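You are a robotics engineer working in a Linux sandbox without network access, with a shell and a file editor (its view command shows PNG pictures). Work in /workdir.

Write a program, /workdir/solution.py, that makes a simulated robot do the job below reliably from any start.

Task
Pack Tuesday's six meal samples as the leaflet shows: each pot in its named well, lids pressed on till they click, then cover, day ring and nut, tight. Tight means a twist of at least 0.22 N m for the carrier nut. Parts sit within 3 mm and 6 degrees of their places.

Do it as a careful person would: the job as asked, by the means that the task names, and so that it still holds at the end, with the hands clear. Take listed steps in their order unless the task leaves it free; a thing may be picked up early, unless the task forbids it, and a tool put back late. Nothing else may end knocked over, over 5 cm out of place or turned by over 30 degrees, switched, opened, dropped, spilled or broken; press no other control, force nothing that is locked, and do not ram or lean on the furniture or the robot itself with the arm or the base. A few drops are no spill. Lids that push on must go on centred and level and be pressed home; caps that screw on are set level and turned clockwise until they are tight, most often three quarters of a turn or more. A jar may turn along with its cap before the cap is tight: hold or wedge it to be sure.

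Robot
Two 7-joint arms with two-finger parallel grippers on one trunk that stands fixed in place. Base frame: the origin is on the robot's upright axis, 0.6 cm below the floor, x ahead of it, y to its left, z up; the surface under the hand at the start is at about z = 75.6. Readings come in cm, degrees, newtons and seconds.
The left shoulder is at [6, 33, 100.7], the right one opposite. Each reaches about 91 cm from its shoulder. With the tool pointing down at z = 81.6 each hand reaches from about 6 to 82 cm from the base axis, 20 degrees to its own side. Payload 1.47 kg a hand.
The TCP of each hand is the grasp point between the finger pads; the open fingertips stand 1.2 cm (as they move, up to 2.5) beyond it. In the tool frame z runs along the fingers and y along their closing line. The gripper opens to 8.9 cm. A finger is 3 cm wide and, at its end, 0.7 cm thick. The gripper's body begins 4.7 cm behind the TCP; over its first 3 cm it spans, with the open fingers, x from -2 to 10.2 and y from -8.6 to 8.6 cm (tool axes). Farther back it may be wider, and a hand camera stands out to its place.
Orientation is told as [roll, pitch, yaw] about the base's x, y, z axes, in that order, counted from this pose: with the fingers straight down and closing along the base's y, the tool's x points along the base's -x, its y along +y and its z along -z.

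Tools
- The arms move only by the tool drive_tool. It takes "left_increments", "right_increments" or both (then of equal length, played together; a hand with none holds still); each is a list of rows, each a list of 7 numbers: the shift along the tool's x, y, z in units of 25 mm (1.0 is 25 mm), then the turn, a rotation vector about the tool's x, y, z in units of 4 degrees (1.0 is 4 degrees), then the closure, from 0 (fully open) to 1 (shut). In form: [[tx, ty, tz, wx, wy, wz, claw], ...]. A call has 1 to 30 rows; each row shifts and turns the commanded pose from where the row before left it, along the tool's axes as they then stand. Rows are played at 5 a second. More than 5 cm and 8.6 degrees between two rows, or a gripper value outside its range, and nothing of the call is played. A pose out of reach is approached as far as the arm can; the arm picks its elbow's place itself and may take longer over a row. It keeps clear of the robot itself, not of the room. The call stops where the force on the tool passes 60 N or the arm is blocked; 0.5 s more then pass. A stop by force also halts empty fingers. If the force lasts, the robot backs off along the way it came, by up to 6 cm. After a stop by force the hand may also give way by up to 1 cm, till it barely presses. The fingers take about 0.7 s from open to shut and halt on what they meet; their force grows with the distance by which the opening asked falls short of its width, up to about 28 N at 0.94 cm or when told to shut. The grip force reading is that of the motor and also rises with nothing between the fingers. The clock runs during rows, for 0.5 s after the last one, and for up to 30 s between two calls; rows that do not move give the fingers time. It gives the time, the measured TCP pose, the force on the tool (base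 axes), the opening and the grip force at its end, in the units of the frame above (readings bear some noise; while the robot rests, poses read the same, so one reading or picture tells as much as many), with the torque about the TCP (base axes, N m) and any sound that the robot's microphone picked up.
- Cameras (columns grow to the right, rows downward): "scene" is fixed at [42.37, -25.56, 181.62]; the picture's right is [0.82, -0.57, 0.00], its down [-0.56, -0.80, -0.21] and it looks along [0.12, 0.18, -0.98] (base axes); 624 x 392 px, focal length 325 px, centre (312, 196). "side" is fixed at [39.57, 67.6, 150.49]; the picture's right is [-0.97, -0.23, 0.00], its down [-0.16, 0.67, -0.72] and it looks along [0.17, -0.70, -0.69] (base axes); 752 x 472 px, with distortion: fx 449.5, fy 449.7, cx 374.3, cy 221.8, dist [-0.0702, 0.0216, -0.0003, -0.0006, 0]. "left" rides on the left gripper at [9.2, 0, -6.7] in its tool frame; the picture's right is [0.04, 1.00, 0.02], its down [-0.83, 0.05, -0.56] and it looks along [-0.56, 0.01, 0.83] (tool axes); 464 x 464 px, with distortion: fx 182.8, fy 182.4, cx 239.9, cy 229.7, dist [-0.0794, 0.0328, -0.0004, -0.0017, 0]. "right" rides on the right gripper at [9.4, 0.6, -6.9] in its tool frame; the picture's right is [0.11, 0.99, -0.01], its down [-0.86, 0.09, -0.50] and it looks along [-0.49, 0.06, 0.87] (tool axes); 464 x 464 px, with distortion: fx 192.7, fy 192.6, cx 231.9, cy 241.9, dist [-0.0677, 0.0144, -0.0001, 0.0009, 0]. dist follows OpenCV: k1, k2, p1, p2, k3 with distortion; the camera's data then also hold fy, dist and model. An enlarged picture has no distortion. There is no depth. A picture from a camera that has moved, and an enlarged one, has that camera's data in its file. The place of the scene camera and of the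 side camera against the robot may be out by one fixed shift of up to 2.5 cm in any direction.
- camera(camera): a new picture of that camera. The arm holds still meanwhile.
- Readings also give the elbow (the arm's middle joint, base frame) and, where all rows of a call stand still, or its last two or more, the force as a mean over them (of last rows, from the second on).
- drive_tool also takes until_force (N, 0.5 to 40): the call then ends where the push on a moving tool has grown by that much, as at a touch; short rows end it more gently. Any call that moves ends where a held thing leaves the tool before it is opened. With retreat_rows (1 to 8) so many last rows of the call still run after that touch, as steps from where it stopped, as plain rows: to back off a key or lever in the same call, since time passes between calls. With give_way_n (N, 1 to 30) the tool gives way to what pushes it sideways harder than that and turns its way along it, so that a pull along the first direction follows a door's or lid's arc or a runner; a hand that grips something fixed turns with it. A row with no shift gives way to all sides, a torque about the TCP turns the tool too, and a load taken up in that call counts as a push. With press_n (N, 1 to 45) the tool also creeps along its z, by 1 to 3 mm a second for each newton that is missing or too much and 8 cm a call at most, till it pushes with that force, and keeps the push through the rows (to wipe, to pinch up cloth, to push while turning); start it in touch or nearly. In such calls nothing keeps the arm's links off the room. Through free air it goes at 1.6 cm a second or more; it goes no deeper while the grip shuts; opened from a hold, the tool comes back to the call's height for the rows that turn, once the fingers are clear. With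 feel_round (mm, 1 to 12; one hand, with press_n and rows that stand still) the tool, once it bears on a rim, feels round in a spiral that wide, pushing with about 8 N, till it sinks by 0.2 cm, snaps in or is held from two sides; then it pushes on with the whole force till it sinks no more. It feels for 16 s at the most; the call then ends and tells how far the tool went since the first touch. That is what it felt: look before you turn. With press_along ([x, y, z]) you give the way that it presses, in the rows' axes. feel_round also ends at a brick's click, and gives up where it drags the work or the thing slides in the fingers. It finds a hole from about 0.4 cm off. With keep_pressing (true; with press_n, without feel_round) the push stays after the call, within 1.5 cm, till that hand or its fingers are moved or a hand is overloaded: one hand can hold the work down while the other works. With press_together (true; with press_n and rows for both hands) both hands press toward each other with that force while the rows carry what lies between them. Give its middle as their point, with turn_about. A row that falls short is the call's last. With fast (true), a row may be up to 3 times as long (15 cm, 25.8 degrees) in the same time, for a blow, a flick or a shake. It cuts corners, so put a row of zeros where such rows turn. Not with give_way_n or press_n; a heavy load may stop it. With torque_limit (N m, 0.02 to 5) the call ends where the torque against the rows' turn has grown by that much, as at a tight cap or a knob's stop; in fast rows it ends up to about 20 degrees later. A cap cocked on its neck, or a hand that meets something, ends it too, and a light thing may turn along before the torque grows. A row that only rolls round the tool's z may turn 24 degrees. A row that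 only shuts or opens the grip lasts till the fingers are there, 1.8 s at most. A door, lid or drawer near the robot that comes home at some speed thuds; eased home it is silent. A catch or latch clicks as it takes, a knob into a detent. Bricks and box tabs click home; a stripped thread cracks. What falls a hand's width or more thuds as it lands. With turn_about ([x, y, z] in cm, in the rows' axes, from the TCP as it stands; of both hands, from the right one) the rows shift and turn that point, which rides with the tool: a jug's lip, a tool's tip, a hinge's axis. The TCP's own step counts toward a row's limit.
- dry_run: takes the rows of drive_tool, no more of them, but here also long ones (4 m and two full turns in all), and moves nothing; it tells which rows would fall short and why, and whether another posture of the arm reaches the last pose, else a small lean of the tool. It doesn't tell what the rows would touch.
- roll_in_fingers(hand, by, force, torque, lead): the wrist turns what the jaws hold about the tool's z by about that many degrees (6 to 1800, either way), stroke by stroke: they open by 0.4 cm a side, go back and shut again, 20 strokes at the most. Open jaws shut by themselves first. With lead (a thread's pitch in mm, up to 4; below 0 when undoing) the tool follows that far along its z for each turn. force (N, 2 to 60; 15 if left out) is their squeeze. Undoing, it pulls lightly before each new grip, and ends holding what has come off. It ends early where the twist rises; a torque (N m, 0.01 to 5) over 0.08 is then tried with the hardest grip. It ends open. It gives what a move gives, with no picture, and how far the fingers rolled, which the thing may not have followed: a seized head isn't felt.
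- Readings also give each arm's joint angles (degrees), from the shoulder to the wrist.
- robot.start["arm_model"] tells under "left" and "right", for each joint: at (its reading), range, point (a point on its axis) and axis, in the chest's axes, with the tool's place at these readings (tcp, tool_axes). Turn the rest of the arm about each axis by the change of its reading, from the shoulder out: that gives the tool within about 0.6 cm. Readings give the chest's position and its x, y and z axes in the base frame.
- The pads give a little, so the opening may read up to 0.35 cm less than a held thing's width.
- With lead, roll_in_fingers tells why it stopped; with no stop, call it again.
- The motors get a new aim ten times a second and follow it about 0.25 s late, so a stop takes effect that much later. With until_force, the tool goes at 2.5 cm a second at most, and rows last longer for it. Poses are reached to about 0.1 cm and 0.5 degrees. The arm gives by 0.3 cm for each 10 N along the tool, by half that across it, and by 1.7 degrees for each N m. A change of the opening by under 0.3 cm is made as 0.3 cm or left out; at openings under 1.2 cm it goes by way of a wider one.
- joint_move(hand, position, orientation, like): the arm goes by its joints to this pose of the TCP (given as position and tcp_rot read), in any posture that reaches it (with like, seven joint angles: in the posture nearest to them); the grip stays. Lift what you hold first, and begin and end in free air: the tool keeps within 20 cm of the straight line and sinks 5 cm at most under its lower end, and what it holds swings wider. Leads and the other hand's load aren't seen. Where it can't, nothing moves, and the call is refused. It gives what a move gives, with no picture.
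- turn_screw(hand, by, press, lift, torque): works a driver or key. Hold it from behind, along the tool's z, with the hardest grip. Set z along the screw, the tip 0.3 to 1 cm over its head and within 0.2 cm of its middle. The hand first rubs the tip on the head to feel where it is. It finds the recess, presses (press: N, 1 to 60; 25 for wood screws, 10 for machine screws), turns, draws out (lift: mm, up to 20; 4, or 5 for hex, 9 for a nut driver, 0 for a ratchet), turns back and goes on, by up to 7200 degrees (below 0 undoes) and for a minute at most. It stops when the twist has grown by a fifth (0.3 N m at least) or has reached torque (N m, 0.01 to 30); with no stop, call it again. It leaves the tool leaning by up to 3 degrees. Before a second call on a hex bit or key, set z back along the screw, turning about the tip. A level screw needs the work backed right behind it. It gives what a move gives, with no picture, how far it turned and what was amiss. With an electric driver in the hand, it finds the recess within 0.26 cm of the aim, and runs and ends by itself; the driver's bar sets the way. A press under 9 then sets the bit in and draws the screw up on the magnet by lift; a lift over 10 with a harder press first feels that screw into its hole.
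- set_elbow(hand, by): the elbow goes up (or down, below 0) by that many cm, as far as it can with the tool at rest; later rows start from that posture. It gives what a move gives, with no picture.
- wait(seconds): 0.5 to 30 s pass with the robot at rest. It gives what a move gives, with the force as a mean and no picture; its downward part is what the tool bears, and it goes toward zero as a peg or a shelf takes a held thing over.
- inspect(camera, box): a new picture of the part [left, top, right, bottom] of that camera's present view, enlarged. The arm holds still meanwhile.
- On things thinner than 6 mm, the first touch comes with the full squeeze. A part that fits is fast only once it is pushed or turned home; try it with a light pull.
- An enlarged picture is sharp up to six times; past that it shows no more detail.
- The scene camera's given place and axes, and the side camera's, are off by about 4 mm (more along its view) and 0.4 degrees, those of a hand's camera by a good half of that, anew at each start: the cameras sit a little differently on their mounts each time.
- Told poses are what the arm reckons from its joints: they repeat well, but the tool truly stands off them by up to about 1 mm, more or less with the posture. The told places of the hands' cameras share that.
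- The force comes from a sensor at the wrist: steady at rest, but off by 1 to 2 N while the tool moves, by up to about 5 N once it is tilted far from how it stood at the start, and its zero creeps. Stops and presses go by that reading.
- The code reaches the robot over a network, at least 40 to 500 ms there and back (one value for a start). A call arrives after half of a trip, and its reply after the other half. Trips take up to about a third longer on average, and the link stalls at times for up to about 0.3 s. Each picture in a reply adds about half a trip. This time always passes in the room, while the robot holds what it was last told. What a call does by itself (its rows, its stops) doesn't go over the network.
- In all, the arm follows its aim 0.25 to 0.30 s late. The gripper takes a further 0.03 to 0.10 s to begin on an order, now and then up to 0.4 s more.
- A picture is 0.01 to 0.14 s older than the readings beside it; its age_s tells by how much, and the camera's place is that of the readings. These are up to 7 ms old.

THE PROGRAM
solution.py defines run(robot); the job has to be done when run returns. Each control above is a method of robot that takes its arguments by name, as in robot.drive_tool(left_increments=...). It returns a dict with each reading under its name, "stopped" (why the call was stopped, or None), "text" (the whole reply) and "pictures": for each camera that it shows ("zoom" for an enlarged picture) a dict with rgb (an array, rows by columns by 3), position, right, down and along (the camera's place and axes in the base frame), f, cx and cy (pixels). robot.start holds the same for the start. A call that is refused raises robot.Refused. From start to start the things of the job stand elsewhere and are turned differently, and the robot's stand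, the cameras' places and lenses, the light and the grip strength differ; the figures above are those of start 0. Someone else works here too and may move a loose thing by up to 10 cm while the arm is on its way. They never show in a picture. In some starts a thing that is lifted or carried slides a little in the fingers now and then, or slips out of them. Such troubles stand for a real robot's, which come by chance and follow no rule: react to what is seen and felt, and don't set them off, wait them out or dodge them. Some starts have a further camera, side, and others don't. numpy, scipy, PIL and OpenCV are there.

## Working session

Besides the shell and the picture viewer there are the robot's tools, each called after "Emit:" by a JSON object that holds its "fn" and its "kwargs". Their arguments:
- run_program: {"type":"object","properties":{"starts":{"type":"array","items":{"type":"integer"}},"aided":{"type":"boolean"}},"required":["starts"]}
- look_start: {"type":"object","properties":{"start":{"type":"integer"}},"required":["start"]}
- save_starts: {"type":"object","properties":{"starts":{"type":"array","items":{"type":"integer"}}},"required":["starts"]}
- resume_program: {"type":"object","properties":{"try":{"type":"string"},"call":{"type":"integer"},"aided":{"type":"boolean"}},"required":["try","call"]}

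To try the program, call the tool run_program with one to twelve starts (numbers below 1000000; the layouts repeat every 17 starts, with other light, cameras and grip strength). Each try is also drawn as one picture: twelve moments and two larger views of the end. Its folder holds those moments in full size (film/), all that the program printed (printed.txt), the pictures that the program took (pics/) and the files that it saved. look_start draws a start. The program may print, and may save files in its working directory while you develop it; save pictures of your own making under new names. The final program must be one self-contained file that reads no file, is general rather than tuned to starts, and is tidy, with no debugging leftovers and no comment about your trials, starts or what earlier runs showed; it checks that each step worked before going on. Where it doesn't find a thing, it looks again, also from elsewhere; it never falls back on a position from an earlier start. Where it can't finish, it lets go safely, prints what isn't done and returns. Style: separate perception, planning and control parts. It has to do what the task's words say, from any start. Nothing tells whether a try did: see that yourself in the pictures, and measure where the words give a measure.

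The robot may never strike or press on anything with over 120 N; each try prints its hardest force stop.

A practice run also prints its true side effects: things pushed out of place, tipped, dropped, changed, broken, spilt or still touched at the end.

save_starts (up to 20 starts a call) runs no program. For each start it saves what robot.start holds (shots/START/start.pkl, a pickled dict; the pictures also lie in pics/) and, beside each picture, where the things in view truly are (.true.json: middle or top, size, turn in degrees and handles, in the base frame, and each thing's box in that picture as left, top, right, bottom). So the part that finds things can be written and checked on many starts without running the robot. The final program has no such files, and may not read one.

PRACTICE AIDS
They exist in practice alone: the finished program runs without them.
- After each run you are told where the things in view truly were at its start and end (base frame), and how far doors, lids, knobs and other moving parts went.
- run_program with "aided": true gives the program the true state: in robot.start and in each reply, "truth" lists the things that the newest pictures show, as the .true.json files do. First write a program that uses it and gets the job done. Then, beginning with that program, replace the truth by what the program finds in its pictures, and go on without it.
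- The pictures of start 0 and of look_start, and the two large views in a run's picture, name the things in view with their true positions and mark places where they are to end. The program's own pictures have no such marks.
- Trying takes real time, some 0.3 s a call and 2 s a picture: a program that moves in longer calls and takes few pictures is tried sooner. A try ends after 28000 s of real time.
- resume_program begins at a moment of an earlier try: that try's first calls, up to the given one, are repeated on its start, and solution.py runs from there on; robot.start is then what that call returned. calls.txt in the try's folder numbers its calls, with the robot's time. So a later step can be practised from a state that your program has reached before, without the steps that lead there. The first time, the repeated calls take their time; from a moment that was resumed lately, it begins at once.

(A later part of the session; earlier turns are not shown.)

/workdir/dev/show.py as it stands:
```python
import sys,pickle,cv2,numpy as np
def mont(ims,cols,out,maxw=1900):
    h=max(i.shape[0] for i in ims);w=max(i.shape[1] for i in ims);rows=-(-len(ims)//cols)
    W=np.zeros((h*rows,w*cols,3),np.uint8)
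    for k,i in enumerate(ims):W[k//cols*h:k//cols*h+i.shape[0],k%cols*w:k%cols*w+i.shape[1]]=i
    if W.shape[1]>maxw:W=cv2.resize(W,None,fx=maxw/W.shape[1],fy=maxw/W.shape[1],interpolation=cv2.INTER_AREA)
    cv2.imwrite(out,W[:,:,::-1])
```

```bash
cd /workdir && cat src/4_plan.py
```

```text
# ======================================================================================
# Planning
# ======================================================================================

FINGERS_DOWN = np.diag([-1.0, 1.0, -1.0])
FULL_OPENING = 8.9
FINGER_HALF_WIDTH = 1.6


def tool_axes(yaw, tilt=0.0):
    """The tool turned about the vertical, its fingers tilted away from its camera."""
    return Rotation.from_euler("yz", [-tilt, yaw], degrees=True).as_matrix() @ FINGERS_DOWN


def swing(start, end):
    """The least turn that takes one direction to another, as a rotation vector."""
    return unit(np.cross(start, end)) * angle_between(start, end)


def tip_length(opening):
    """How far the fingertips stand beyond the TCP; the fingers swing on links."""
    return np.sqrt(5.5 ** 2 - (opening / 2 - 0.9) ** 2) - 3.02


@dataclass
class Pose:
    position: np.ndarray
    axes: np.ndarray

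    def moved(self, shift, turn=np.eye(3), pivot=np.zeros(3)):
        return Pose(turn @ (self.position - pivot) + pivot + shift, turn @ self.axes)

    def raised(self, height):
        return self.moved(UP * height)

    def to_base(self, part):
        return part.moved(self.position, self.axes)

    def to_tool(self, part):
        return part.moved(-self.position, self.axes.T, self.position)


def grid(*ticks):
    return np.array(list(itertools.product(*ticks)), float)


def hand_outline(opening, held=None):
    """Points on the hand and on what it holds, in tool axes, each with its margin."""
    tip, half = tip_length(opening), opening / 2
    across = np.linspace(-FINGER_HALF_WIDTH, FINGER_HALF_WIDTH, 5)
    points = []
    for back, thick in ((0.0, 0.7), (0.9, 1.2), (1.9, 1.3), (3.0, 1.35), (4.0, 1.5)):
        points.append(grid(across, (-half - thick, -half, half, half + thick), [tip - back], [0.0]))
    elbow = np.interp(opening, (0, 5, 8.9), (5.4, 7.3, 8.6)), np.interp(opening, (0, 5, 8.9), (-3.4, -4.6, -6.7))
    for y, z in [*np.linspace((half + 1.5, tip - 4.0), elbow, 6)[1:], (elbow[0] - 1, elbow[1] - 2)]:
        points.append(grid((-0.5, 0.5), (-y, y), [z], [0.35]))
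    points += [grid(np.linspace(-2, 2, 4), np.linspace(-4.8, 4.8, 8), [-4.6], [0.6]),
               grid((-2.3, 0, 2.3), (-4.8, 0, 4.8), [-6.3], [0.6]),
               grid((-5.8, -2.5, 0.5, 3.5), (-5, 0, 5), (-8, -10, -12), [0.4]),
               grid((8, 10, 11.8), (-1.6, 0, 1.6), (-6.2, -8, -10), [0.5]),
               grid((6, 8), [0], [-11], [1.5])]
    for back in (14.5, 17, 20, 24, 28):
        points.append(np.column_stack([5.2 * heading(np.arange(8) * 45.0) - UP * back, np.full(8, 0.5)]))
    if held is not None:
        rims = [(radius * held.scale * share, height * held.scale, ALL)
                for radius, *ends in held.shape.stack for height in ends
                for share in np.arange(1, 0, -1.5 / radius)]
        surface = rim_samples(held.base, held.axes, rims, int(6 * held.radius))[:, :3]
        points.append(np.column_stack([surface, np.zeros(len(surface))]))
    return np.vstack(points)


def hand_solids(pose, opening):
    """The fingers and the gripper's body, roughly."""
    back, tip = -pose.axes[:, 2], tip_length(opening)
    solids = [Cylinder(pose.position + 4.4 * back, back, 4.2, 24.0)]
    for side in (-1, 1):
        for x in (-0.9, 0.0, 0.9):
            base = pose.position + pose.axes @ [x, side * (opening / 2 + 0.75), tip + 0.1]
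            solids.append(Cylinder(base, back, 0.85, 7.0))
        base = pose.position + pose.axes @ [0, side * (opening / 2 + 2.0), tip - 4.0]
        solids.append(Cylinder(base, back, 1.9, 6.0))
    return solids


def hand_space(pose, opening):
    """The room that the other hand leaves to this one and to its camera."""
    camera = Cylinder(pose.position + pose.axes @ [3.0, 0.0, -8.5], pose.axes[:, 0], 3.0, 9.0)
    return [solid.shrunk(-1.0) for solid in (*hand_solids(pose, opening), camera)]


def clearances(poses, outline, solids, enough=3.0):
    """For each pose, the least gap between the outline and the solids, up to `enough`."""
    points = np.stack([outline[:, :3] @ pose.axes.T + pose.position for pose in poses])
    middle = points.mean((0, 1))
    extent = np.linalg.norm(points - middle, axis=2).max() + enough + outline[:, 3].max()
    gaps = np.full(len(poses), enough)
    for solid in solids:
        if solid.distance(middle) < extent:
            gaps = np.minimum(gaps, (solid.distance(points) - outline[:, 3]).min(1))
    return gaps


class Arm:
    """What an arm can reach, and the ways on which it goes."""
    TOOL_LENGTH, WRIST_OFFSET, STRETCH, FOLD = 24.7, 7.6, 63.0, 17.0
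    SPIN_MARGIN = 18.0

    def __init__(self, side):
        self.side = side
        self.sign = 1 if side == "left" else -1
        self.shoulder = np.array([6.0, 33.0 * self.sign, 100.7])
        self.rest = Pose(np.array([33.0, 50.0 * self.sign, 100.0]), tool_axes(85 * self.sign))
        self.other_at_rest = Cylinder(np.array([32.0, -46.0 * self.sign, 60.0]), UP, 11.0, 80.0)

    def spin(self, pose):
        """How far the wrist is turned, from 0 to 360; both ends lie just past its stops."""
        upright = rotation(swing(pose.axes[:, 2], -UP)) @ pose.axes
        return self.sign * (bearing(-upright[:, 0]) - bearing(pose.position - self.shoulder)) % 360

    def pose_at(self, position, spin, lean=np.zeros(3)):
        yaw = bearing(position - self.shoulder) + self.sign * spin
        return Pose(position, rotation(lean) @ tool_axes(yaw))

    def spare_reach(self, pose):
        """About how many cm the pose lies within the arm's limits."""
        along = pose.axes[:, 2]
        wrist = pose.position - self.TOOL_LENGTH * along - self.shoulder
        span = np.hypot(np.linalg.norm(np.cross(wrist, along)) - self.WRIST_OFFSET, wrist @ along)
        turn = 180 - self.SPIN_MARGIN - abs(self.spin(pose) - 180)
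        return min(self.STRETCH - span, span - self.FOLD, turn / 3)

    def between(self, start, end, step, turn):
        """Poses along the straight way to `end`, on which the wrist keeps off its stops."""
        a, b = (np.r_[pose.position, self.spin(pose), swing(-UP, pose.axes[:, 2])]
                for pose in (start, end))
        sweep = np.degrees(level_distance(a, b) / min(
            level_distance(place, self.shoulder) for place in (a, (a + b) / 2, b)))
        angle = abs(b[3] - a[3]) + np.linalg.norm(b[4:] - a[4:]) + sweep
        count = int(max(np.linalg.norm(b[:3] - a[:3]) / step, angle / turn)) + 1
        return [self.pose_at(c[:3], c[3], c[4:]) for c in np.linspace(a, b, count + 1)[1:]]

    def route(self, start, end, outline, solids, floor):
        """Waypoints of a short clear way: up, across with the outline above `floor`, and down."""
        def lowest(pose):
            return (outline[:, :3] @ pose.axes[2]).min() + pose.position[2]

        def length(way):
            return sum(np.linalg.norm(b.position - a.position) for a, b in itertools.pairwise(way))

        ways = []
        for height, back_start, back_end, back_middle in itertools.product(
                floor + np.array([0, 2.5, 6.5, 10, 16]), (0, 4, 9), (0, 4, 9), (0, 12)):
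            a, b = (pose.moved(np.array([-back, 0, max(height - lowest(pose), 0)]))
                    for pose, back in ((start, back_start), (end, back_end)))
            way = [start, a, b, end]
            if back_middle:
                across = self.between(a, b, 10.0, 30.0)
                way.insert(2, across[(len(across) - 1) // 2].moved(np.array([-back_middle, 0, 0])))
            ways.append(way)

        ends = clearances([start, end], outline, solids) - 0.15
        reach = min(0.0, self.spare_reach(start), self.spare_reach(end)) - 0.7
        best = (-np.inf, None)
        for way in sorted(ways, key=length):
            spare = np.inf
            for a, b in itertools.pairwise(way):
                wanted = min(1.5, ends[0] if a is start else np.inf, ends[1] if b is end else np.inf)
                poses = self.between(a, b, 1.5, 10.0)
                spare = min(spare, clearances(poses, outline, solids).min() - wanted,
                            min(map(self.spare_reach, poses[::-4])) - reach)
                if spare <= best[0]:
                    break
            if spare > best[0]:
                best = (spare, way[1:])
            if spare >= 0:
                break
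        if best[0] < -0.8:
            raise Setback(f"the {self.side} hand has no clear way")
        return best[1]


FINGER_GAP = 0.4  # on each side of a part, when the fingers come down round it or let it go
LEAST_GAP = 0.1


@dataclass
class Transfer:
    """One hand's carrying of a part to a goal."""
    cost: float
    arm: Arm
    part: Part
    goal: Part
    pick: Pose
    place: Pose


def grasp_pose(part, yaw, tilt, tips):
    """A grasp across the part's axis, with the fingers' lowest corner `tips` above its underside."""
    edge = 0.8 * np.clip(tilt / 20, -1, 1)  # where the part's axis crosses the fingers' ends
    height = tips * part.scale + (FINGER_HALF_WIDTH - abs(edge)) * abs(np.sin(np.radians(tilt)))
    axes = rotation(swing(UP, part.axis)) @ tool_axes(yaw, tilt)
    return Pose(part.base + height * part.axis - axes @ [edge, 0, tip_length(part.grip_width)], axes)


def best_pose(arm, poses, outline, solids, rise):
    """The pose with most room and reach, also on the way down to it from `rise` above, and its cost."""
    spare = np.array([min(arm.spare_reach(pose), arm.spare_reach(pose.raised(rise))) for pose in poses])
    poses, spare = [pose for pose, left in zip(poses, spare) if left > 0], spare[spare > 0]
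    if not poses:
        return np.inf, None
    gaps = np.min([clearances([pose.raised(height) for pose in poses], outline, solids, 1.0)
                   for height in (0, rise)], 0)
    costs = (2 * (1.0 - gaps) ** 2 + 0.1 * np.maximum(4 - spare, 0)
             + np.abs([arm.spin(pose) - 70 for pose in poses]) / 250)
    costs[gaps < LEAST_GAP] = np.inf
    return costs.min(), poses[costs.argmin()]


def plan_direct(scene, arms, part, goal, rise):
    """The best way for one hand to carry the part to its goal, or None."""
    outline, solids = hand_outline(part.grip_width + 2 * FINGER_GAP), scene.obstacles([part])
    options = [(abs(tilt) / 60 + (tilt / 25) ** 2 + 0.5 * rank ** 2, tilt, tips)
               for tilt in (0, 10, -10, 20, -20, 28, -28) for rank, tips in enumerate(part.shape.tips)
               if tips + abs(tilt) / 75 < part.height / part.scale - 0.5]
    best = None
    for (cost, tilt, tips), arm in itertools.product(sorted(options), arms):
        ends = []
        for place, height in ((goal, rise), (part, hover_height(part))):
            if cost < (best.cost if best else np.inf):
                poses = [grasp_pose(place, yaw, tilt, tips) for yaw in np.arange(0, 360, 6.0)]
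                extra, pose = best_pose(arm, poses, outline, [*solids, arm.other_at_rest], height)
                cost += extra
                ends.append(pose)
        if cost < (best.cost if best else np.inf):
            best = Transfer(cost, arm, part, goal, pick=ends[1], place=ends[0])
    return best


def hover_height(part):
    """How far above its grasp a hand stops to look at a part."""
    return part.height - part.shape.tips[0] * part.scale + 2.0


def free_places(scene, arms, part):
    """Level places where the part can stand clear of all else, those that both hands reach first."""
    cart, solids = scene.cart, scene.obstacles([part])[1:]
    offsets = grid(np.arange(part.radius + 2, 30, 1.5), np.arange(-36, 37, 1.5), [0.0])
    places = cart.front + offsets @ rotation(cart.yaw * UP).T
    room = np.min([solid.distance(places + UP) for solid in solids], 0) - part.radius
    stretch = np.max([level_distance(places, arm.shoulder) for arm in arms], 0)
    costs = np.maximum(stretch, 62) - 3 * np.minimum(room, 3) + 0.1 * level_distance(places, part.base)
    chosen = []
    for index in np.argsort(costs):
        if room[index] > 1.0 and all(level_distance(places[index], other) > 3 for other in chosen):
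            chosen.append(places[index])
            yield part.upright_at(scene.floor_under(places[index]))


def plan_transfer(scene, arms, parts, goal, rise):
    """The next carry towards the goal: straight there, or to where the other hand can take over."""
    options = []
    for part in parts:
        if direct := plan_direct(scene, arms, part, goal, rise):
            options.append(direct)
            if direct.cost < 1:
                break
    if options:
        return min(options, key=lambda option: option.cost)
    for part in parts:
        for stop in itertools.islice(free_places(scene, arms, part), 12):
            later = replace(scene, loose=[other for other in scene.loose if other is not part])
            if plan_direct(later, arms, stop, goal, rise):
                if first := plan_direct(scene, arms, part, stop, hover_height(part)):
                    return first
    raise Setback(f"no hand can bring the {goal.name} to its place")


def aligned(pose, held, goal):
    """The pose nearest to this one in which the held part is at its goal."""
    part = pose.to_base(held)
    return pose.moved(goal.base - part.base, rotation(swing(part.axis, goal.axis)), part.base)


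def plan_set_down(scene, arm, pose, held):
    """A free place for a part that is in the hand already, and the pose there."""
    outline = hand_outline(held.grip_width + 2 * FINGER_GAP)
    solids = [*scene.obstacles(), arm.other_at_rest]
    for goal in itertools.islice(free_places(scene, [arm], pose.to_base(held)), 20):
        poses = [aligned(pose, held, goal).moved(0, rotation(turn * UP), goal.base)
                 for turn in range(0, 360, 15)]
        cost, place = best_pose(arm, poses, outline, solids, 3.0)
        if cost < np.inf:
            return goal, place
    raise Setback(f"there is no free place for the {held.name}")


def fingertips_at(arm, point, spin, lean):
    """The pose with the lowest edge of the shut fingers at this point."""
    pose = arm.pose_at(point, spin, lean)
    tips = grid((-FINGER_HALF_WIDTH, FINGER_HALF_WIDTH), (-0.7, 0.7), [tip_length(0)]) @ pose.axes.T
    return pose.moved(-tips[tips[:, 2] < tips[:, 2].min() + 0.05].mean(0))


def plan_press(scene, arms, point, present):
    """An arm and a pose to push on a point from above; the first arm stands at `present`."""
    outline, solids = hand_outline(0.0), [scene.cart.shelf(), *scene.carrier.post()]
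    for lean, arm in itertools.product((0, 8, 16, 24, 32), arms):
        leaning = lean * heading(bearing(point - arm.shoulder) - 90)
        spins = sorted(range(20, 341, 10), key=lambda spin: abs(spin - arms[0].spin(present)))
        for pose in (fingertips_at(arm, point, spin, leaning) for spin in spins):
            if arm.spare_reach(pose.raised(2)) > 1.5 and clearances([pose], outline, solids) > 1.0:
                return arm, pose
    raise Setback("no hand can press there")


@dataclass
class Screwing:
    """One hand turns the nut between two spins of its wrist; the other holds the carrier by a lid."""
    turner: Arm
    spins: tuple  # where a clockwise stroke begins and where it ends
    holder: Arm
    hold: Pose


def plan_screwing(scene, arms, position, opening):
    """Shares out the work for a nut that is gripped with the TCP at this position."""
    carrier, options = scene.carrier, []
    spins = np.arange(20, 341, 10)
    for (turner, holder), name in itertools.product(itertools.permutations(arms), POTS):
        lid = scene.packed[lid_step(name)]
        outward = bearing(lid.base - carrier.centre)
        point = lid.top + 1.6 * carrier.scale * heading(outward)
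        spin = holder.sign * (outward + 180 - bearing(point - holder.shoulder)) % 360
        hold = fingertips_at(holder, point, spin, 42 * heading(outward + 90))
        turning = [turner.pose_at(position, spin) for spin in spins]
        apart = angle_between(heading(outward), heading(bearing(turner.shoulder - position)))
        room = clearances([hold], hand_outline(0.0), scene.obstacles(scene.packed.values()))
        if min(holder.spare_reach(hold), turner.spare_reach(turning[9]) + 1, room - 1, apart - 50) < 0:
            continue
        solids = [scene.cart.shelf(), *(solid.shrunk(-1.8) for solid in hand_solids(hold, 0.0))]
        labels, count = ndimage.label(clearances(turning, hand_outline(opening), solids) > 0.8)
        for label in range(1, count + 1):
            first, last = spins[labels == label][[0, -1]]
            ends = (first, min(last, first + 200))[::-turner.sign]
            merit = min(last - first, 150) + 10 * min(turner.spare_reach(turning[9]), 5) + min(apart, 100)
            if last - first >= 40:
                options.append((merit, Screwing(turner, ends, holder, hold)))
    if not options:
        raise Setback("the hands can't both get at the carrier to tighten the nut")
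    return max(options, key=lambda option: option[0])[1]
```

```bash
cd /workdir && cat src/6_control.py
```

```text
# ======================================================================================
# Control
# ======================================================================================

class Hand:
    """One arm with its gripper and its camera."""
    REST_POSTURE = [-30, -30, 0, 138, 0, 70, -125]

    def __init__(self, robot, side):
        self.robot, self.side, self.arm = robot, side, Arm(side)
        self.opening = FULL_OPENING  # as asked of the fingers
        self.held = None             # the part in the fingers, in tool axes
        self.clicks = 0              # how many of its moves made something click
        self.mount_error = np.zeros(6)
        self.read(robot.start)
        self.lens = robot.camera(camera=side)["pictures"][side]
        self.mount = self.pose.axes.T @ (self.lens["position"] - self.pose.position)
        self.mount_axes = {key: self.pose.axes.T @ self.lens[key] for key in ("right", "down", "along")}

    def read(self, reply):
        def reading(name):
            return np.array(reply[f"{self.side}_{name}"], float)

        turn = Rotation.from_euler("xyz", reading("tcp_rot"), degrees=True).as_matrix()
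        self.pose = Pose(reading("position"), turn @ FINGERS_DOWN)
        self.force, self.torque = reading("ft_force"), reading("ft_torque")
        self.width = float(reading("grip_width"))
        self.joints = reading("joint angles")
        sounds = [line for line in reply.get("text", "").splitlines() if "heard" in line]
        self.clicks += any("snap" in line or "click" in line for line in sounds)
        self.stopped = reply.get("stopped")

    def rows(self, poses):
        """Rows from the present pose through these; what one loses by rounding, the next makes up."""
        rows, at = [], self.pose
        for pose in poses:
            shift = (at.axes.T @ (pose.position - at.position)).round(2)
            turn = Rotation.from_matrix(at.axes.T @ pose.axes).as_rotvec(degrees=True).round(1)
            at = Pose(at.position + at.axes @ shift, at.axes @ rotation(turn))
            rows.append(np.r_[shift / 2.5, turn / 4, 1 - self.opening / FULL_OPENING].tolist())
        return rows

    def play(self, rows, **options):
        """Plays rows of any number; tells whether they all ran."""
        for first in range(0, len(rows), 30):
            increments = {f"{self.side}_increments": rows[first:first + 30]}
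            self.read(self.robot.drive_tool(**increments, **options))
            if self.held is not None and (
                    "left the tool" in str(self.stopped) or self.width < self.opening + 0.3):
                name, self.held = self.held.name, None
                raise Setback(f"the {name} slipped out of the {self.side} hand")
            if self.stopped:
                return False
        return True

    def travel(self, waypoints):
        """Goes through free air, starting and ending gently."""
        step = 4.0 if self.held is None else 2.5
        poses = [self.pose]
        for waypoint in waypoints:
            if not (np.allclose(waypoint.position, poses[-1].position)
                    and np.allclose(waypoint.axes, poses[-1].axes)):
                poses += self.arm.between(poses[-1], waypoint, step, 8.0)
        if len(poses) == 1:
            return
        poses[-1:] = self.arm.between(*poses[-2:], step / 2, 8.0)
        poses[:2] = self.arm.between(*poses[:2], step / 2, 8.0)
        if not self.play(self.rows(poses)):
            raise Setback(f"the {self.side} hand was stopped: {self.stopped}")
        if np.linalg.norm(self.pose.position - poses[-1].position) > 1.5:
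            raise Setback(f"the {self.side} hand fell short of its aim")

    def feel(self, goal, force=5.0, step=0.5, by=None):
        """Goes to the goal, by way of `by`, unless it touches something; tells whether it got there."""
        way = [self.pose, goal] if by is None else [self.pose, by, goal]
        poses = [pose for a, b in itertools.pairwise(way) for pose in self.arm.between(a, b, step, 3.0)]
        return self.play(self.rows(poses), until_force=force)

    def shift(self, vector, step=1.0):
        """Shifts the arm's aim, whatever the tool bears on."""
        count = int(np.linalg.norm(vector) / step) + 1
        return self.play(self.rows([self.pose.moved(vector * (i + 1) / count) for i in range(count)]))

    def roll(self, angle, step, shift=np.zeros(3), **options):
        """Turns the arm's aim about the tool's axis, clockwise from above, and shifts it on the way."""
        shares = np.linspace(0, 1, int(np.ceil(abs(angle) / step)) + 1)[1:]
        poses = [Pose(self.pose.position + share * shift, self.pose.axes @ rotation(share * angle * UP))
                 for share in shares]
        return self.play(self.rows(poses), **options)

    def set_fingers(self, opening):
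        self.opening, self.held = min(opening, FULL_OPENING), None
        self.play(self.rows([self.pose]))

    def grip(self, part):
        """Shuts the fingers on the part, which centres it between them."""
        self.set_fingers(part.grip_width - 1.4)
        if abs(self.width + 0.1 - part.grip_width) > 0.4:
            raise Setback(f"the fingers read {self.width:.1f} cm, not the width of the {part.name}")
        held = self.pose.to_tool(part)
        self.held = held.moved(-held.middle * [0, 1, 0])

    def let_go(self):
        self.set_fingers(self.width + 0.1 + 2 * FINGER_GAP)

    def push_down(self, force, until=lambda: False):
        """From a touch on, adds to the push step by step; gives how far the aim was shifted.

        Under a load the arm also gives way outwards, so its aim is led inwards as it sinks.
        """
        inward = unit((self.arm.shoulder - self.pose.position) * [1, 1, 0])
        total = np.zeros(3)
        while self.force[2] < force - 2 and total[2] > -6 and not until():
            depth = 0.065 * min(force - self.force[2], 8)
            step = depth * (0.3 * inward - UP) + 0.012 * self.force * [1, 1, 0]
            if not self.shift(step, 0.3):
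                return np.zeros(3)
            total += step
        return total

    def twist(self, torque, angle):
        """Grips and turns in small steps until this torque or angle is reached; gives the greatest torque."""
        unloaded, greatest = self.torque[2], 0.0
        self.set_fingers(0.0)
        for _ in range(int(angle / 3)):
            self.roll(3.0, 1.5)
            greatest = max(greatest, self.torque[2] - unloaded)
            if greatest >= torque:
                break
        return greatest

    def take_rest_posture(self):
        rest = self.arm.rest
        self.read(self.robot.joint_move(
            hand=self.side, position=rest.position.tolist(),
            orientation=[0.0, 0.0, float(bearing(-rest.axes[:, 0]))], like=self.REST_POSTURE))

    def viewpoint(self, target, spin, tilt, distance):
        """A pose from which the camera sees the target clear of the fingers."""
        along = self.mount_axes["along"]
        edge = np.degrees(np.arctan2(-along[0], along[2]) - np.arctan(self.lens["cy"] / self.lens["f"]))
        sight = rotation([0, -(max(edge, -15) + 45) / 2, 0]) @ UP
        outward = bearing(target - self.arm.shoulder)
        axes = tool_axes(outward + self.arm.sign * spin, tilt)
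        upright = Pose(target - axes @ (self.mount + distance * sight), axes)
        poses = [upright.moved(0, rotation(lean * heading(outward - 90)), target)
                 for lean in range(0, 45, 3)]
        return max(poses, key=lambda pose: min(self.arm.spare_reach(pose), 1.0))

    def look(self, points, margin=1.0):
        """An enlarged picture of these points, with a margin round them."""
        camera = dict(self.lens, position=self.pose.position + self.pose.axes @ self.mount,
                      **{key: self.pose.axes @ axis for key, axis in self.mount_axes.items()})
        whole = View(camera, self.mount_error)
        around = np.reshape(points, (-1, 1, 3)) + margin * heading(np.arange(8) * 45.0)
        pixels = whole.project(around.reshape(-1, 3)).clip(0, whole.size)
        size = np.clip(np.ptp(pixels, axis=0).max(), whole.size.min() / 6, whole.size.min())
        corner = np.clip((pixels.min(0) + pixels.max(0) - size) / 2, 0, whole.size - size).astype(int)
        reply = self.robot.inspect(camera=self.side, box=[*corner.tolist(), *(corner + int(size)).tolist()])
        return View(reply["pictures"]["zoom"], self.mount_error, hand_solids(self.pose, self.width))
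```

```bash
cd /workdir && cat src/8_job.py
```

```text
# ======================================================================================
# The job
# ======================================================================================

@dataclass(frozen=True)
class Step:
    """A part's way into the carrier; heights are nominal and count from the top of the plate."""
    name: str
    part: str
    pot: str      # the pot whose well it goes to, or "" for the post
    entry: float  # the height of its underside at which it begins to fit in
    seat: float   # and that at which it comes to rest by itself

    def goal(self, scene):
        carrier = scene.carrier
        if self.part == "lid":
            foot = scene.packed[self.pot].top * [1, 1, 0] + carrier.centre * UP
        else:
            foot = carrier.well(self.pot) if self.pot else carrier.centre
        return Part(self.part, kind_of(self.part), carrier.scale, foot + self.seat * carrier.scale * UP)


STEPS = (*(Step(pot, pot, pot, Carrier.WELL_HEIGHT, 0.0) for pot in POTS),
         *(Step(lid_step(pot), "lid", pot, 5.9, 4.88) for pot in POTS),
         Step("cover", "cover", "", Carrier.ROD_TOP, Carrier.SHOULDER),
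         Step("day ring", "Tuesday ring", "", Carrier.ROD_TOP, 8.37),
         Step("nut", "nut", "", Carrier.ROD_TOP, 10.3))
SPARE_PARTS = ("Monday ring", "Wednesday ring")
WORK_AREA = np.array([55.0, 5.0, 76.8])  # about where the carrier is sought at first
LID_HOME, LID_FORCE = 4.7, 50.0
NUT_HOME, NUT_PITCH, HOLDING_FORCE = 9.67, 0.125, 14.0
NUT_TWIST, NUT_TIGHT = 0.36, 0.28  # N m: the twist aimed at, and the least that counts


class Packer:
    def __init__(self, robot):
        self.robot = robot
        self.hands = [Hand(robot, "left"), Hand(robot, "right")]
        self.arms = [hand.arm for hand in self.hands]
        self.scene = None
        self.calibrated = self.surveyed = False
        self.done = []

    def hand_of(self, arm):
        return self.hands[self.arms.index(arm)]

    def other(self, hand):
        return self.hands[1 - self.hands.index(hand)]

    # ---- moving about ----

    def go(self, hand, pose):
        """Takes the hand to a pose in free air, clear of the scene and of the other hand."""
        carrier, other = self.scene.carrier, self.other(hand)
        outline = hand_outline(hand.width, hand.held)
        if hand.held is None:
            outline = np.vstack([outline, hand_outline(hand.opening)])
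        solids = [*self.scene.obstacles(), *hand_space(other.pose, other.width)]
        over_pots = carrier.table + 6.5 * carrier.scale + 1.6
        hand.travel(hand.arm.route(hand.pose, pose, outline, solids, over_pots))

    def rest(self, hand):
        if level_distance(hand.pose.position, hand.arm.rest.position) > 2:
            self.go(hand, hand.arm.rest)
            if abs(hand.joints[2]) > 30:
                hand.take_rest_posture()

    def go_alone(self, hand, pose):
        self.rest(self.other(hand))
        self.go(hand, pose)

    def view(self, hand, target, radius, spin, tilt, distance):
        """Takes the hand's camera to a viewpoint and looks at the target."""
        outline, solids = hand_outline(FULL_OPENING), [*self.scene.obstacles(), hand.arm.other_at_rest]
        poses = [hand.viewpoint(target, spin, tilt, distance).moved(np.array([-back, 0, back / 2]))
                 for back in range(0, 16, 2)]
        hand.opening = FULL_OPENING
        self.go_alone(hand, poses[clearances(poses, outline, solids, 2.5).argmax()])
        return hand.look(target, radius)

    # ---- finding things ----

    def first_sight(self):
        """A rough place of the carrier, from whichever camera shows it."""
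        def pictures():
            yield from (hand.lens for hand in self.hands)
            yield self.robot.camera(camera="scene")["pictures"]["scene"]
            for across, hand in itertools.product((10, 28), self.hands):
                hand.travel([hand.arm.pose_at(np.array([42, across * hand.arm.sign, 112.0]), 35)])
                picture = self.robot.camera(camera=hand.side)["pictures"][hand.side]
                hand.travel([hand.arm.rest])
                yield picture

        for picture in pictures():
            if carrier := sight_carrier(View(picture), WORK_AREA, 34):
                return carrier
        raise Setback("no camera shows the carrier")

    def circle_carrier(self, hand):
        """Three views of the empty carrier from different sides, and what they make of it."""
        views, sightings = [], []
        for radius, spin, tilt, distance in ((20, 100, 0, 38), (13, 160, -10, 27), (12.5, 35, 22, 28)):
            middle = self.scene.carrier.centre
            views.append(self.view(hand, middle, radius, spin, tilt, distance))
            sightings.append(sight_carrier(views[-1], middle, radius + 5))
            if sightings[-1] is None:
                raise Setback(f"the {hand.side} camera doesn't show the carrier")
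            self.scene.carrier = sightings[0]
        self.scene.carrier = triangulate_carrier(views, sightings)
        return views

    def touch_plate(self, hand):
        """The height of the carrier's plate, felt on the floor of a well."""
        carrier = self.scene.carrier
        poses = [fingertips_at(hand.arm, well, spin, np.zeros(3))
                 for well in carrier.wells() for spin in range(20, 341, 10)]
        cost, pose = best_pose(hand.arm, poses, hand_outline(0.0) + [0, 0, 0, 1.0],
                               [self.scene.cart.shelf(), *carrier.post()], 5.0)
        if cost == np.inf:
            raise Setback("no well is in reach")
        hand.set_fingers(0.0)
        self.go(hand, pose.raised(4.5))
        if hand.feel(pose.raised(-2.5), 4.0, 0.2):
            raise Setback("the fingers didn't meet the carrier's plate")
        height = hand.pose.position[2] - tip_length(0.0)
        hand.shift(5 * UP)
        return height

    def calibrate(self):
        """Measures the empty carrier and, by it, how each hand's camera sits on its mount."""
        for hand in self.hands:
            hand.take_rest_posture()
        carrier = self.first_sight()
        self.scene = Scene(carrier, Cart(carrier.on_post(-Carrier.PLATE_HEIGHT) - [24, 0, 0], 0.0))
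        height, all_views, carriers = None, [], []
        for hand in sorted(self.hands, key=lambda hand: level_distance(hand.arm.shoulder, carrier.centre)):
            views = self.circle_carrier(hand)
            height = height or self.touch_plate(hand)
            self.scene.carrier, fit = calibrate_camera(views, self.scene.carrier, height)
            carriers.append(self.scene.carrier)
            if (fit.support < 0.78 or np.abs(fit.values[-6:]).max() > 0.9
                    or level_distance(carriers[0].centre, carriers[-1].centre) > 0.6):
                raise Setback("the views of the carrier don't agree")
            hand.mount_error = fit.values[-6:]
            all_views += [view.corrected(hand.mount_error) for view in views]
        carrier = replace(carriers[-1], scale=np.mean([carrier.scale for carrier in carriers]))
        self.scene.carrier = replace(carrier, names=name_wells(all_views, carrier))
        self.calibrated = True

    def survey(self):
        """Looks over the whole cart and finds the carrier, the trays and every loose part anew."""
        hands = sorted(self.hands, key=lambda hand: -level_distance(hand.pose.position, hand.arm.rest.position))
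        views = []
        for hand, spin in itertools.product(hands, (80, 140)):
            views.append(self.view(hand, self.scene.carrier.centre, 22, spin, 0, 40))
            if found := find_assembly(views[-1], replace(self.scene, loose=[])):
                self.scene = replace(found, loose=self.scene.loose)
                break
        else:
            raise Setback("the carrier isn't to be seen")

        carrier, trays, fronts, backs = self.scene.carrier, [], [], []
        for hand in hands:
            def beside(x, y, z=0.0):
                return carrier.on_post(-Carrier.PLATE_HEIGHT) + [x, y * hand.arm.sign, z]

            backs.append(self.view(hand, beside(15, 17, 9), 18, 25, 35, 38))
            fronts.append(self.view(hand, beside(-14, 10), 22, 80, 0, 36))
            above = [self.view(hand, beside(-1, 26), 25, spin, 0, 41) for spin in (135, 45)]
            score, tray = find_tray([*above, fronts[-1]], beside(0, 26), carrier.scale)
            trays += [tray] if score > 0.35 else []
            views += above
        cart = find_cart(fronts, backs, carrier, trays)
        self.scene = replace(self.scene, cart=cart, trays=trays, loose=[])
        wanted = [step.part for step in STEPS if step.name not in self.scene.packed]
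        find_parts(views + fronts + backs, self.scene, [*wanted, *SPARE_PARTS])
        self.surveyed = True

    def track_carrier(self, view, *others):
        """Brings the belief about the carrier in line with a close view."""
        scene, fit = fit_assembly([view], self.scene, 0.6, [solid for part in others for solid in part.solids()])
        if fit.support < CLEAR_ASSEMBLY:
            raise Setback("the carrier isn't where it was")
        self.scene = scene

    # ---- handling parts ----

    def pick(self, hand, transfer):
        part, rise = transfer.part, hover_height(transfer.part)
        hand.opening = min(part.grip_width + 2 * FINGER_GAP, FULL_OPENING)
        self.go_alone(hand, transfer.pick.raised(rise))
        view = hand.look([part.base, part.top], part.radius + 1.0)
        standing = part.lean < 1 and abs(part.base - self.scene.floor_under(part.base))[2] < 0.3
        seen, fit = fit_part([view], part, STANDING if standing else UNSETTLED, 0.6, self.scene.things([part]))
        if fit.support < CLEAR_FIT or level_distance(seen.base, part.base) > 0.8:
            raise Setback(f"the {part.name} isn't where it was")
        grasp = transfer.pick.moved(seen.base - part.base, seen.axes @ part.axes.T, part.base)
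        if not (hand.feel(grasp.raised(rise - 1.5)) and hand.feel(grasp, 5.0, 0.4)):
            raise Setback(f"the fingers met something on their way down to the {part.name}")
        hand.grip(seen)
        self.scene.loose.remove(part)
        hand.shift(rise * UP)

    def check_grasp(self, hand, view):
        """Measures how the held part sits in the fingers now."""
        part = hand.pose.to_base(hand.held)
        seen, fit = fit_part([view], part, IN_HAND, 0.5, axes=hand.pose.axes)
        if fit.support < CLEAR_FIT:
            raise Setback(f"the {part.name} doesn't sit in the fingers as it did")
        hand.held = hand.pose.to_tool(seen)
        return seen

    def lower(self, hand, goal, depth):
        """Lowers the held part onto its goal, the last `depth` cm straight down; gives what is left."""
        pose = aligned(hand.pose, hand.held, goal)
        if hand.feel(pose.raised(depth + 0.6), 6.0):
            hand.feel(pose.raised(-0.25), 6.0, 0.25, by=pose.raised(depth + 0.3))
        return hand.pose.to_base(hand.held).base[2] - goal.base[2]

    def release(self, hand):
        """Takes the push off the held part, lets it go and rises clear of it."""
        part = hand.pose.to_base(hand.held)
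        if hand.force[2] > 3:
            hand.shift(0.06 * (hand.force[2] - 1.5) * UP)
        hand.let_go()
        hand.shift(hover_height(part) * UP)
        return part

    def set_down(self, hand, goal, place):
        self.go(hand, place.raised(3.0))
        held = hand.pose.to_base(hand.held)
        self.check_grasp(hand, hand.look([held.base, held.top], held.radius + 1.0))
        if self.lower(hand, goal, 0.5) > 0.8:
            raise Setback(f"something lies where the {goal.name} was to be set down")
        self.release(hand)
        self.scene.loose.append(goal)

    def insert(self, hand, step, place, rise):
        """Puts the held part into the carrier, looking at both just before."""
        depth = (step.entry - step.seat) * self.scene.carrier.scale
        self.go(hand, place.raised(rise))
        for _ in range(3):
            held, goal = hand.pose.to_base(hand.held), step.goal(self.scene)
            view = hand.look([held.top, goal.base + 5 * hand.pose.axes[:, 0] * [1, 1, 0]], held.radius + 2.5)
            self.track_carrier(view, self.check_grasp(hand, view))
            left = self.lower(hand, step.goal(self.scene), depth)
            if left < max(0.35, depth - 1.2):
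                self.release(hand)
                return
            hand.shift((rise - left + 0.4) * UP)
        raise Setback(f"the {step.part} stops {left:.1f} cm above its seat")

    def check_seat(self, hand, step):
        """Looks at a part that was let go at its seat; it counts as packed only if it sits right."""
        goal = step.goal(self.scene)
        view = hand.look([goal.top, goal.base + 5 * hand.pose.axes[:, 0] * [1, 1, 0]], goal.radius + 3.0)
        self.track_carrier(view, goal)
        goal = step.goal(self.scene)
        cores = [solid.shrunk(0.2) for solid in self.scene.things()]
        seated, seated_fit = fit_part([view], goal, SEATED, 0.2, cores)
        askew, askew_fit = fit_part([view], goal, UNSETTLED, 0.8, cores)
        if seated_fit.support > max(CLEAR_FIT, askew_fit.support - 0.12):
            self.scene.packed[step.name] = goal.moved((seated.top - goal.top) * [1, 1, 0])
        elif askew_fit.support > CLEAR_FIT:
            self.scene.loose.append(askew)
        else:
            raise Setback(f"the {step.part} isn't at its seat")

    def bring(self, step):
        """One carry towards the step's seat."""
        goal = step.goal(self.scene)
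        parts = sorted((part for part in self.scene.loose if part.name == step.part),
                       key=lambda part: level_distance(part.base, goal.base))
        if not parts:
            raise Setback(f"the {step.part} isn't to be seen")
        rise = (step.entry - step.seat) * goal.scale + 2.0
        transfer = plan_transfer(self.scene, self.arms, parts, goal, rise)
        hand = self.hand_of(transfer.arm)
        self.pick(hand, transfer)
        if transfer.goal is goal:
            self.insert(hand, step, transfer.place, rise)
            self.check_seat(hand, step)
        else:
            self.set_down(hand, transfer.goal, transfer.place)

    def press_lid(self, step, clicks):
        """Pushes on the lid's middle, harder and harder, until it clicks."""
        def clicked():
            return sum(hand.clicks for hand in self.hands) > clicks

        lid = self.scene.packed[step.name]
        hands = sorted(self.hands, key=lambda hand: level_distance(hand.pose.position, lid.base))
        arm, pose = plan_press(self.scene, [hand.arm for hand in hands], lid.top, hands[0].pose)
        hand = self.hand_of(arm)
        hand.opening = 0.0
        self.go_alone(hand, pose.raised(1.8))
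        hand.set_fingers(0.0)
        if hand.feel(pose.raised(-1.2), 4.0, 0.3):
            raise Setback(f"the fingers didn't meet the {step.name}")
        hand.shift(-hand.push_down(LID_FORCE, clicked) + 2.5 * UP)
        if not clicked():
            self.scene.loose.append(self.scene.packed.pop(step.name))
            raise Setback(f"the {step.name} didn't click")
        self.scene.packed[step.name] = lid.moved((LID_HOME - step.seat) * lid.scale * UP)

    def tighten_nut(self):
        """Screws the nut down with one hand while the other holds the carrier."""
        nut = self.scene.packed["nut"]
        opening = nut.grip_width + 1.4
        position = grasp_pose(nut, 0, 0, 0.55).position
        plan = plan_screwing(self.scene, self.arms, position, opening)
        turner, holder = self.hand_of(plan.turner), self.hand_of(plan.holder)
        above = plan.turner.pose_at(position, np.mean(plan.spins)).raised(3.5)
        turner.opening, holder.opening = opening, 0.0
        self.go_alone(turner, above)
        self.go(holder, plan.hold.moved(-7 * plan.hold.axes[:, 2]))
        hold = plan.hold.moved((self.sight_nut(turner).base - nut.base) * [1, 1, 0])
        if not holder.feel(hold.raised(1.0)) or holder.feel(hold.raised(-1.2), 4.0, 0.3):
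            raise Setback("the fingers didn't come to rest on a lid to hold the carrier")
        holder.push_down(HOLDING_FORCE)

        start = plan.turner.pose_at(position + self.sight_nut(turner).base - nut.base, plan.spins[0])
        turner.travel([start.raised(3.0)])
        if not (turner.feel(start.raised(1.8)) and turner.feel(start)):
            raise Setback("the fingers met something on their way down to the nut")
        twist = self.screw(turner, holder, abs(plan.spins[1] - plan.spins[0]), opening)

        turner.shift(3.5 * UP)
        turner.travel([above])
        holder.shift(3.0 * UP)
        holder.shift(-7 * plan.hold.axes[:, 2], 2.0)
        self.rest(holder)
        short = self.sight_nut(turner).base[2] - self.scene.carrier.on_post(NUT_HOME)[2]
        if short > 0.28 or twist < NUT_TIGHT:
            raise Setback(f"the nut took {twist:.2f} N m and stands {short:.1f} cm above the day ring")

    def sight_nut(self, hand):
        """The nut on its thread, as the hand above it sees it."""
        view = hand.look(self.scene.packed["nut"].base, 9.0)
        self.track_carrier(view, self.scene.packed["nut"])
        nut, fit = fit_part([view], self.scene.packed["nut"], ON_THREAD, 0.6)
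        if fit.support < CLEAR_FIT:
            del self.scene.packed["nut"]
            raise Setback("the nut isn't on the post")
        self.scene.packed["nut"] = nut
        return nut

    def screw(self, turner, holder, sweep, opening):
        """Runs the nut down stroke by stroke, then tightens it; gives the greatest twist."""
        lead = -NUT_PITCH * self.scene.carrier.scale * sweep / 360 * UP
        first_spin, lowest = turner.arm.spin(turner.pose), turner.pose.position[2] - 0.7
        for _ in range(int(9 * 360 / sweep)):
            turner.set_fingers(0.0)
            yielding = 0.01 * turner.force * [1, 1, 0]
            free = turner.roll(sweep, 8.0, yielding + lead * (turner.pose.position[2] > lowest),
                               torque_limit=0.09)
            yielding = 0.01 * turner.force * [1, 1, 0]
            turner.set_fingers(opening)
            turner.roll(-abs(turner.arm.spin(turner.pose) - first_spin), 8.0, yielding)
            if not free:
                holder.push_down(HOLDING_FORCE)  # a stop takes the push off both hands
                twist = turner.twist(NUT_TWIST, min(sweep, 60))
                turner.set_fingers(opening)
                if twist > NUT_TIGHT:
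                    return twist
                turner.roll(-abs(turner.arm.spin(turner.pose) - first_spin), 8.0)
        return 0.0

    # ---- the order of things ----

    def do(self, step):
        if not self.calibrated:
            self.calibrate()
        if not self.surveyed:
            self.survey()
        clicks = sum(hand.clicks for hand in self.hands)
        for _ in range(5):
            if step.name in self.scene.packed:
                break
            self.bring(step)
        if step.name not in self.scene.packed:
            raise Setback(f"the {step.part} doesn't stay in its seat")
        if step.part == "lid":
            self.press_lid(step, clicks)
        if step.part == "nut":
            self.tighten_nut()

    def make_safe(self):
        """Empties the hands and lifts them clear."""
        for hand in self.hands:
            if hand.held is not None:
                self.set_down(hand, *plan_set_down(self.scene, hand.arm, hand.pose, hand.held))
            elif hand.width > hand.opening + 0.3:
                hand.let_go()
            if hand.pose.position[2] < self.scene.carrier.table + 14:
                hand.shift(3 * UP)

    def pack(self):
        for step in STEPS:
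            for _ in range(4):
                try:
                    self.do(step)
                    self.done.append(step)
                    break
                except Setback as setback:
                    print(f"{step.name}: {setback}")
                    self.surveyed = False
                    self.make_safe()
            else:
                break
        for hand in self.hands:
            self.rest(hand)


def run(robot):
    packer = Packer(robot)
    packer.pack()
    left = [step.name for step in STEPS if step not in packer.done]
    print("Not done: " + ", ".join(left) if left else "All is packed and the nut is tight.")
```

```bash
cd /workdir && cat dev/debug.py dev/lib.py dev/ed.py dev/build.sh dev/L.sh
```

```text
# ---------------- development logging only ----------------
import sys as _sys, pickle as _pk, time as _time, builtins as _b
_LOG=open('log.txt','w',buffering=1);_N=[0];_T=[0];_CALL=[0]
np.set_printoptions(suppress=True,precision=2,linewidth=250)
def _log(*a):_b.print('%3d %5.0f'%(_CALL[0],_T[0]),*a,file=_LOG)
def print(*a):_log('!!',*a);_b.print('%.0f'%_T[0],*a)
def _who(n=2):
    f=_sys._getframe(n);o=[]
    while f and len(o)<3:
        if not f.f_code.co_name.startswith(('_','<')) and f.f_code.co_name not in('play','go','go_alone'):o.append(f.f_code.co_name)
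        f=f.f_back
    return '<'.join(o[:2])
_read=Hand.read
def _r(s,r):
    _read(s,r);_T[0]=r.get('t',0)
    extra=[l[:110] for l in r.get('text','').split('\n') if not l.startswith(('left_','right_','chest','t:')) and 'joints allow' not in l]
    _log(s.side[0],_who(),s.pose.position,'F',s.force,'Tz',s.torque[2],'w',s.width,'q',s.joints.astype(int),*extra[:3])
Hand.read=_r
def _draw(name,views,samples,blockers):
    ims=[]
    for v in views[:4]:
        im=np.ascontiguousarray(v.picture['rgb'][:,:,::-1])
        for u in v.project(samples[visible_rims(v,samples,blockers),:3]):cv2.circle(im,(int(u[0]),int(u[1])),1,(255,255,0),-1)
        ims.append(im)
    cv2.imwrite(name+'.jpg',np.hstack(ims))
def _plain(o):
    if isinstance(o,(list,tuple)):return type(o)(map(_plain,o))
    if isinstance(o,dict):return {k:_plain(v) for k,v in o.items() if k!='blurred'}
    if type(o).__name__ in('View','Part','Scene','Carrier','Cart','Tray','Cylinder','Box','Pose'):return dict(_cls=type(o).__name__,**_plain(vars(o)))
    return o
def _dump(name,*a):_pk.dump(_plain(a),open(name+'.pkl','wb'))
_fp=fit_part
def fit_part(views,part,spread,search,blockers=(),axes=np.eye(3)):
    p,f=_fp(views,part,spread,search,blockers,axes);w=_sys._getframe(1).f_code.co_name
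    if w in('pick','check_grasp','check_seat','sight_nut'):
        n='%03d_%s%s'%(_CALL[0],w,'_free' if spread is UNSETTLED else '');_draw(n,views,p.rims(),blockers);_dump(n,views,part,spread,search,blockers,axes)
        _log('FIT',w,part.name,f.values,'sup %.2f'%f.support,f.count,p.base)
    return p,f
_fa=fit_assembly
def fit_assembly(views,scene,search,blockers=()):
    s,f=_fa(views,scene,search,blockers);n='%03d_asm'%_CALL[0]
    _draw(n,views,np.vstack([s.carrier.rims(),*(p.rims() for p in s.packed.values())]),[*blockers,*(x.shrunk(.2) for x in s.part_solids())]);_dump(n,views,scene,search,blockers)
    _log('ASM',_who(),f.values,'sup %.2f'%f.support,f.count,s.carrier.centre,'%.1f'%s.carrier.yaw);return s,f
_cc=calibrate_camera
def calibrate_camera(*a):
    c,f=_cc(*a);_log('CAL',c.centre,'%.1f %.3f'%(c.yaw,c.scale),f.values[-6:],'sup %.2f'%f.support);return c,f
_fps=find_parts
def find_parts(views,scene,names):
    _dump('%03d_survey'%_CALL[0],views,scene,names);r=_fps(views,scene,names)
    _log('SURVEY k %.3f'%scene.carrier.scale,scene.carrier.centre,scene.cart.front,scene.cart.yaw,len(scene.trays),len(scene.loose),'of',len(names),[(p.name,*p.base[:2].round(1).tolist()) for p in scene.loose]);return r
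_pt=plan_transfer
def plan_transfer(scene,arms,parts,goal,rise):
    t=_pt(scene,arms,parts,goal,rise);_log('PLAN',goal.name,t.arm.side,'cost %.1f tilt %.0f spins %.0f %.0f'%(t.cost,angle_between(t.pick.axes[:,2],-UP),t.arm.spin(t.pick),t.arm.spin(t.place)),t.part.base,t.goal.base,t.goal is goal);return t
class _Count:
    def __init__(s,r):s.r=r;s.start=r.start;s.Refused=r.Refused
    def __getattr__(s,n):
        def f(**k):
            _CALL[0]+=1;return getattr(s.r,n)(**k)
        return f
_do=Packer.do
def _d(s,step):
    _log('STEP',step.name)
    if s.scene:_dump('%03d_state'%_CALL[0],s.scene,[h.mount_error for h in s.hands],[h.opening for h in s.hands],step.name)
    return _do(s,step)
Packer.do=_d
_run=run
def run(robot):_run(_Count(robot))
import glob,pickle,json,os,sys,time
for _f in sorted(glob.glob('/workdir/src/[0-9]_*.py')): exec(compile(open(_f).read(),_f,'exec'),globals())
from show import mont
np.set_printoptions(suppress=True,precision=2,linewidth=200)
def overlay(v,samples,blockers=(),im=None,z=1,col=(0,255,255)):
    if im is None: im=cv2.resize(v.picture['rgb'],None,fx=z,fy=z,interpolation=cv2.INTER_CUBIC)
    for u in v.project(samples[visible_rims(v,samples,blockers),:3]): cv2.circle(im,(int(u[0]*z),int(u[1]*z)),1,col,-1)
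    return im
def load9(s):
    d=pickle.load(open(f'/workdir/runs/009_start{s}/data.pkl','rb'));T=d['start']['truth'];ct=[t for t in T if t['name']=='sample carrier'][0]
    c=Carrier(**d['cal']['left'][0]);c.centre[2]=ct['foot_top_z'][0]+1.22*c.scale;V={};R=[]
    for side in('left','right'):
        mk=lambda tag,e:[View(x['pic'],e,hand_solids(Pose(x['p'],x['R']),x['w'])) for x in d['D'] if x['tag']==tag and x['side']==side]
        c,f=fit_carrier(mk('carrier',np.zeros(6)),c,[1,1,.01,3,.04],.8,mount_spread=[.25]*6);R.append((c,f))
        for tag in('carrier','tray','shelf'):V[tag,side]=mk(tag,f.values[5:])
    return c,V,T,R
S9=[17,18,19,20,21,22,24,26,27,28,29,30]
def revive(o):
    if isinstance(o,(list,tuple)):return type(o)(map(revive,o))
    if isinstance(o,dict):
        d={k:revive(v) for k,v in o.items() if k!='_cls'}
        if '_cls' not in o:return d
        x=object.__new__(globals()[o['_cls']]);x.__dict__.update(d)
        if o['_cls']=='View':x.blurred={}
        return x
    return o
def undump(f):return revive(pickle.load(open(f,'rb')))
def loadpic(f):
    d=json.load(open(f.replace('.png','.json')));d={k:(np.array(v) if isinstance(v,list) else v) for k,v in d.items()}
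    d['rgb']=cv2.imread(f)[:,:,::-1].copy();return d
def sub(f,a,b,n=1):
    import glob
    f=glob.glob(f'/workdir/src/{f}_*.py')[0] if isinstance(f,int) else f
    s=open(f).read();assert s.count(a)>=1,('missing',a[:70]);assert n!=1 or s.count(a)==1,('many',a[:70]);open(f,'w').write(s.replace(a,b))
def between(f,a,b,new):
    import glob
    f=glob.glob(f'/workdir/src/{f}_*.py')[0] if isinstance(f,int) else f
    s=open(f).read();assert s.count(a)==1,(s.count(a),a);i=s.index(a);j=s.index(b,i+1) if b else len(s);open(f,'w').write(s[:i]+new+s[j:])
cd /workdir; cat src/[0-9]_*.py > solution.py; for f in "$@"; do cat dev/$f.py >> solution.py; done; python -m pyflakes solution.py 2>/dev/null | grep -v redefinition; python -c "import ast;ast.parse(open('solution.py').read())"
# usage: L.sh run start pattern [from] [to]
awk -v a=${4:-0} -v b=${5:-99999} '$1>=a && $1<=b' /workdir/runs/$(printf %03d $1)_start$2/log.txt | grep -E "$3" | sed -E 's/ q \[[^]]*\]//; s/ +/ /g; s/\[ /[/g; s/ \]/]/g; s/stopped in row ([0-9]+) \((left|right) hand\): the force on the tool changed.*/TOUCH \1/' | cut -c1-${W:-170}
```

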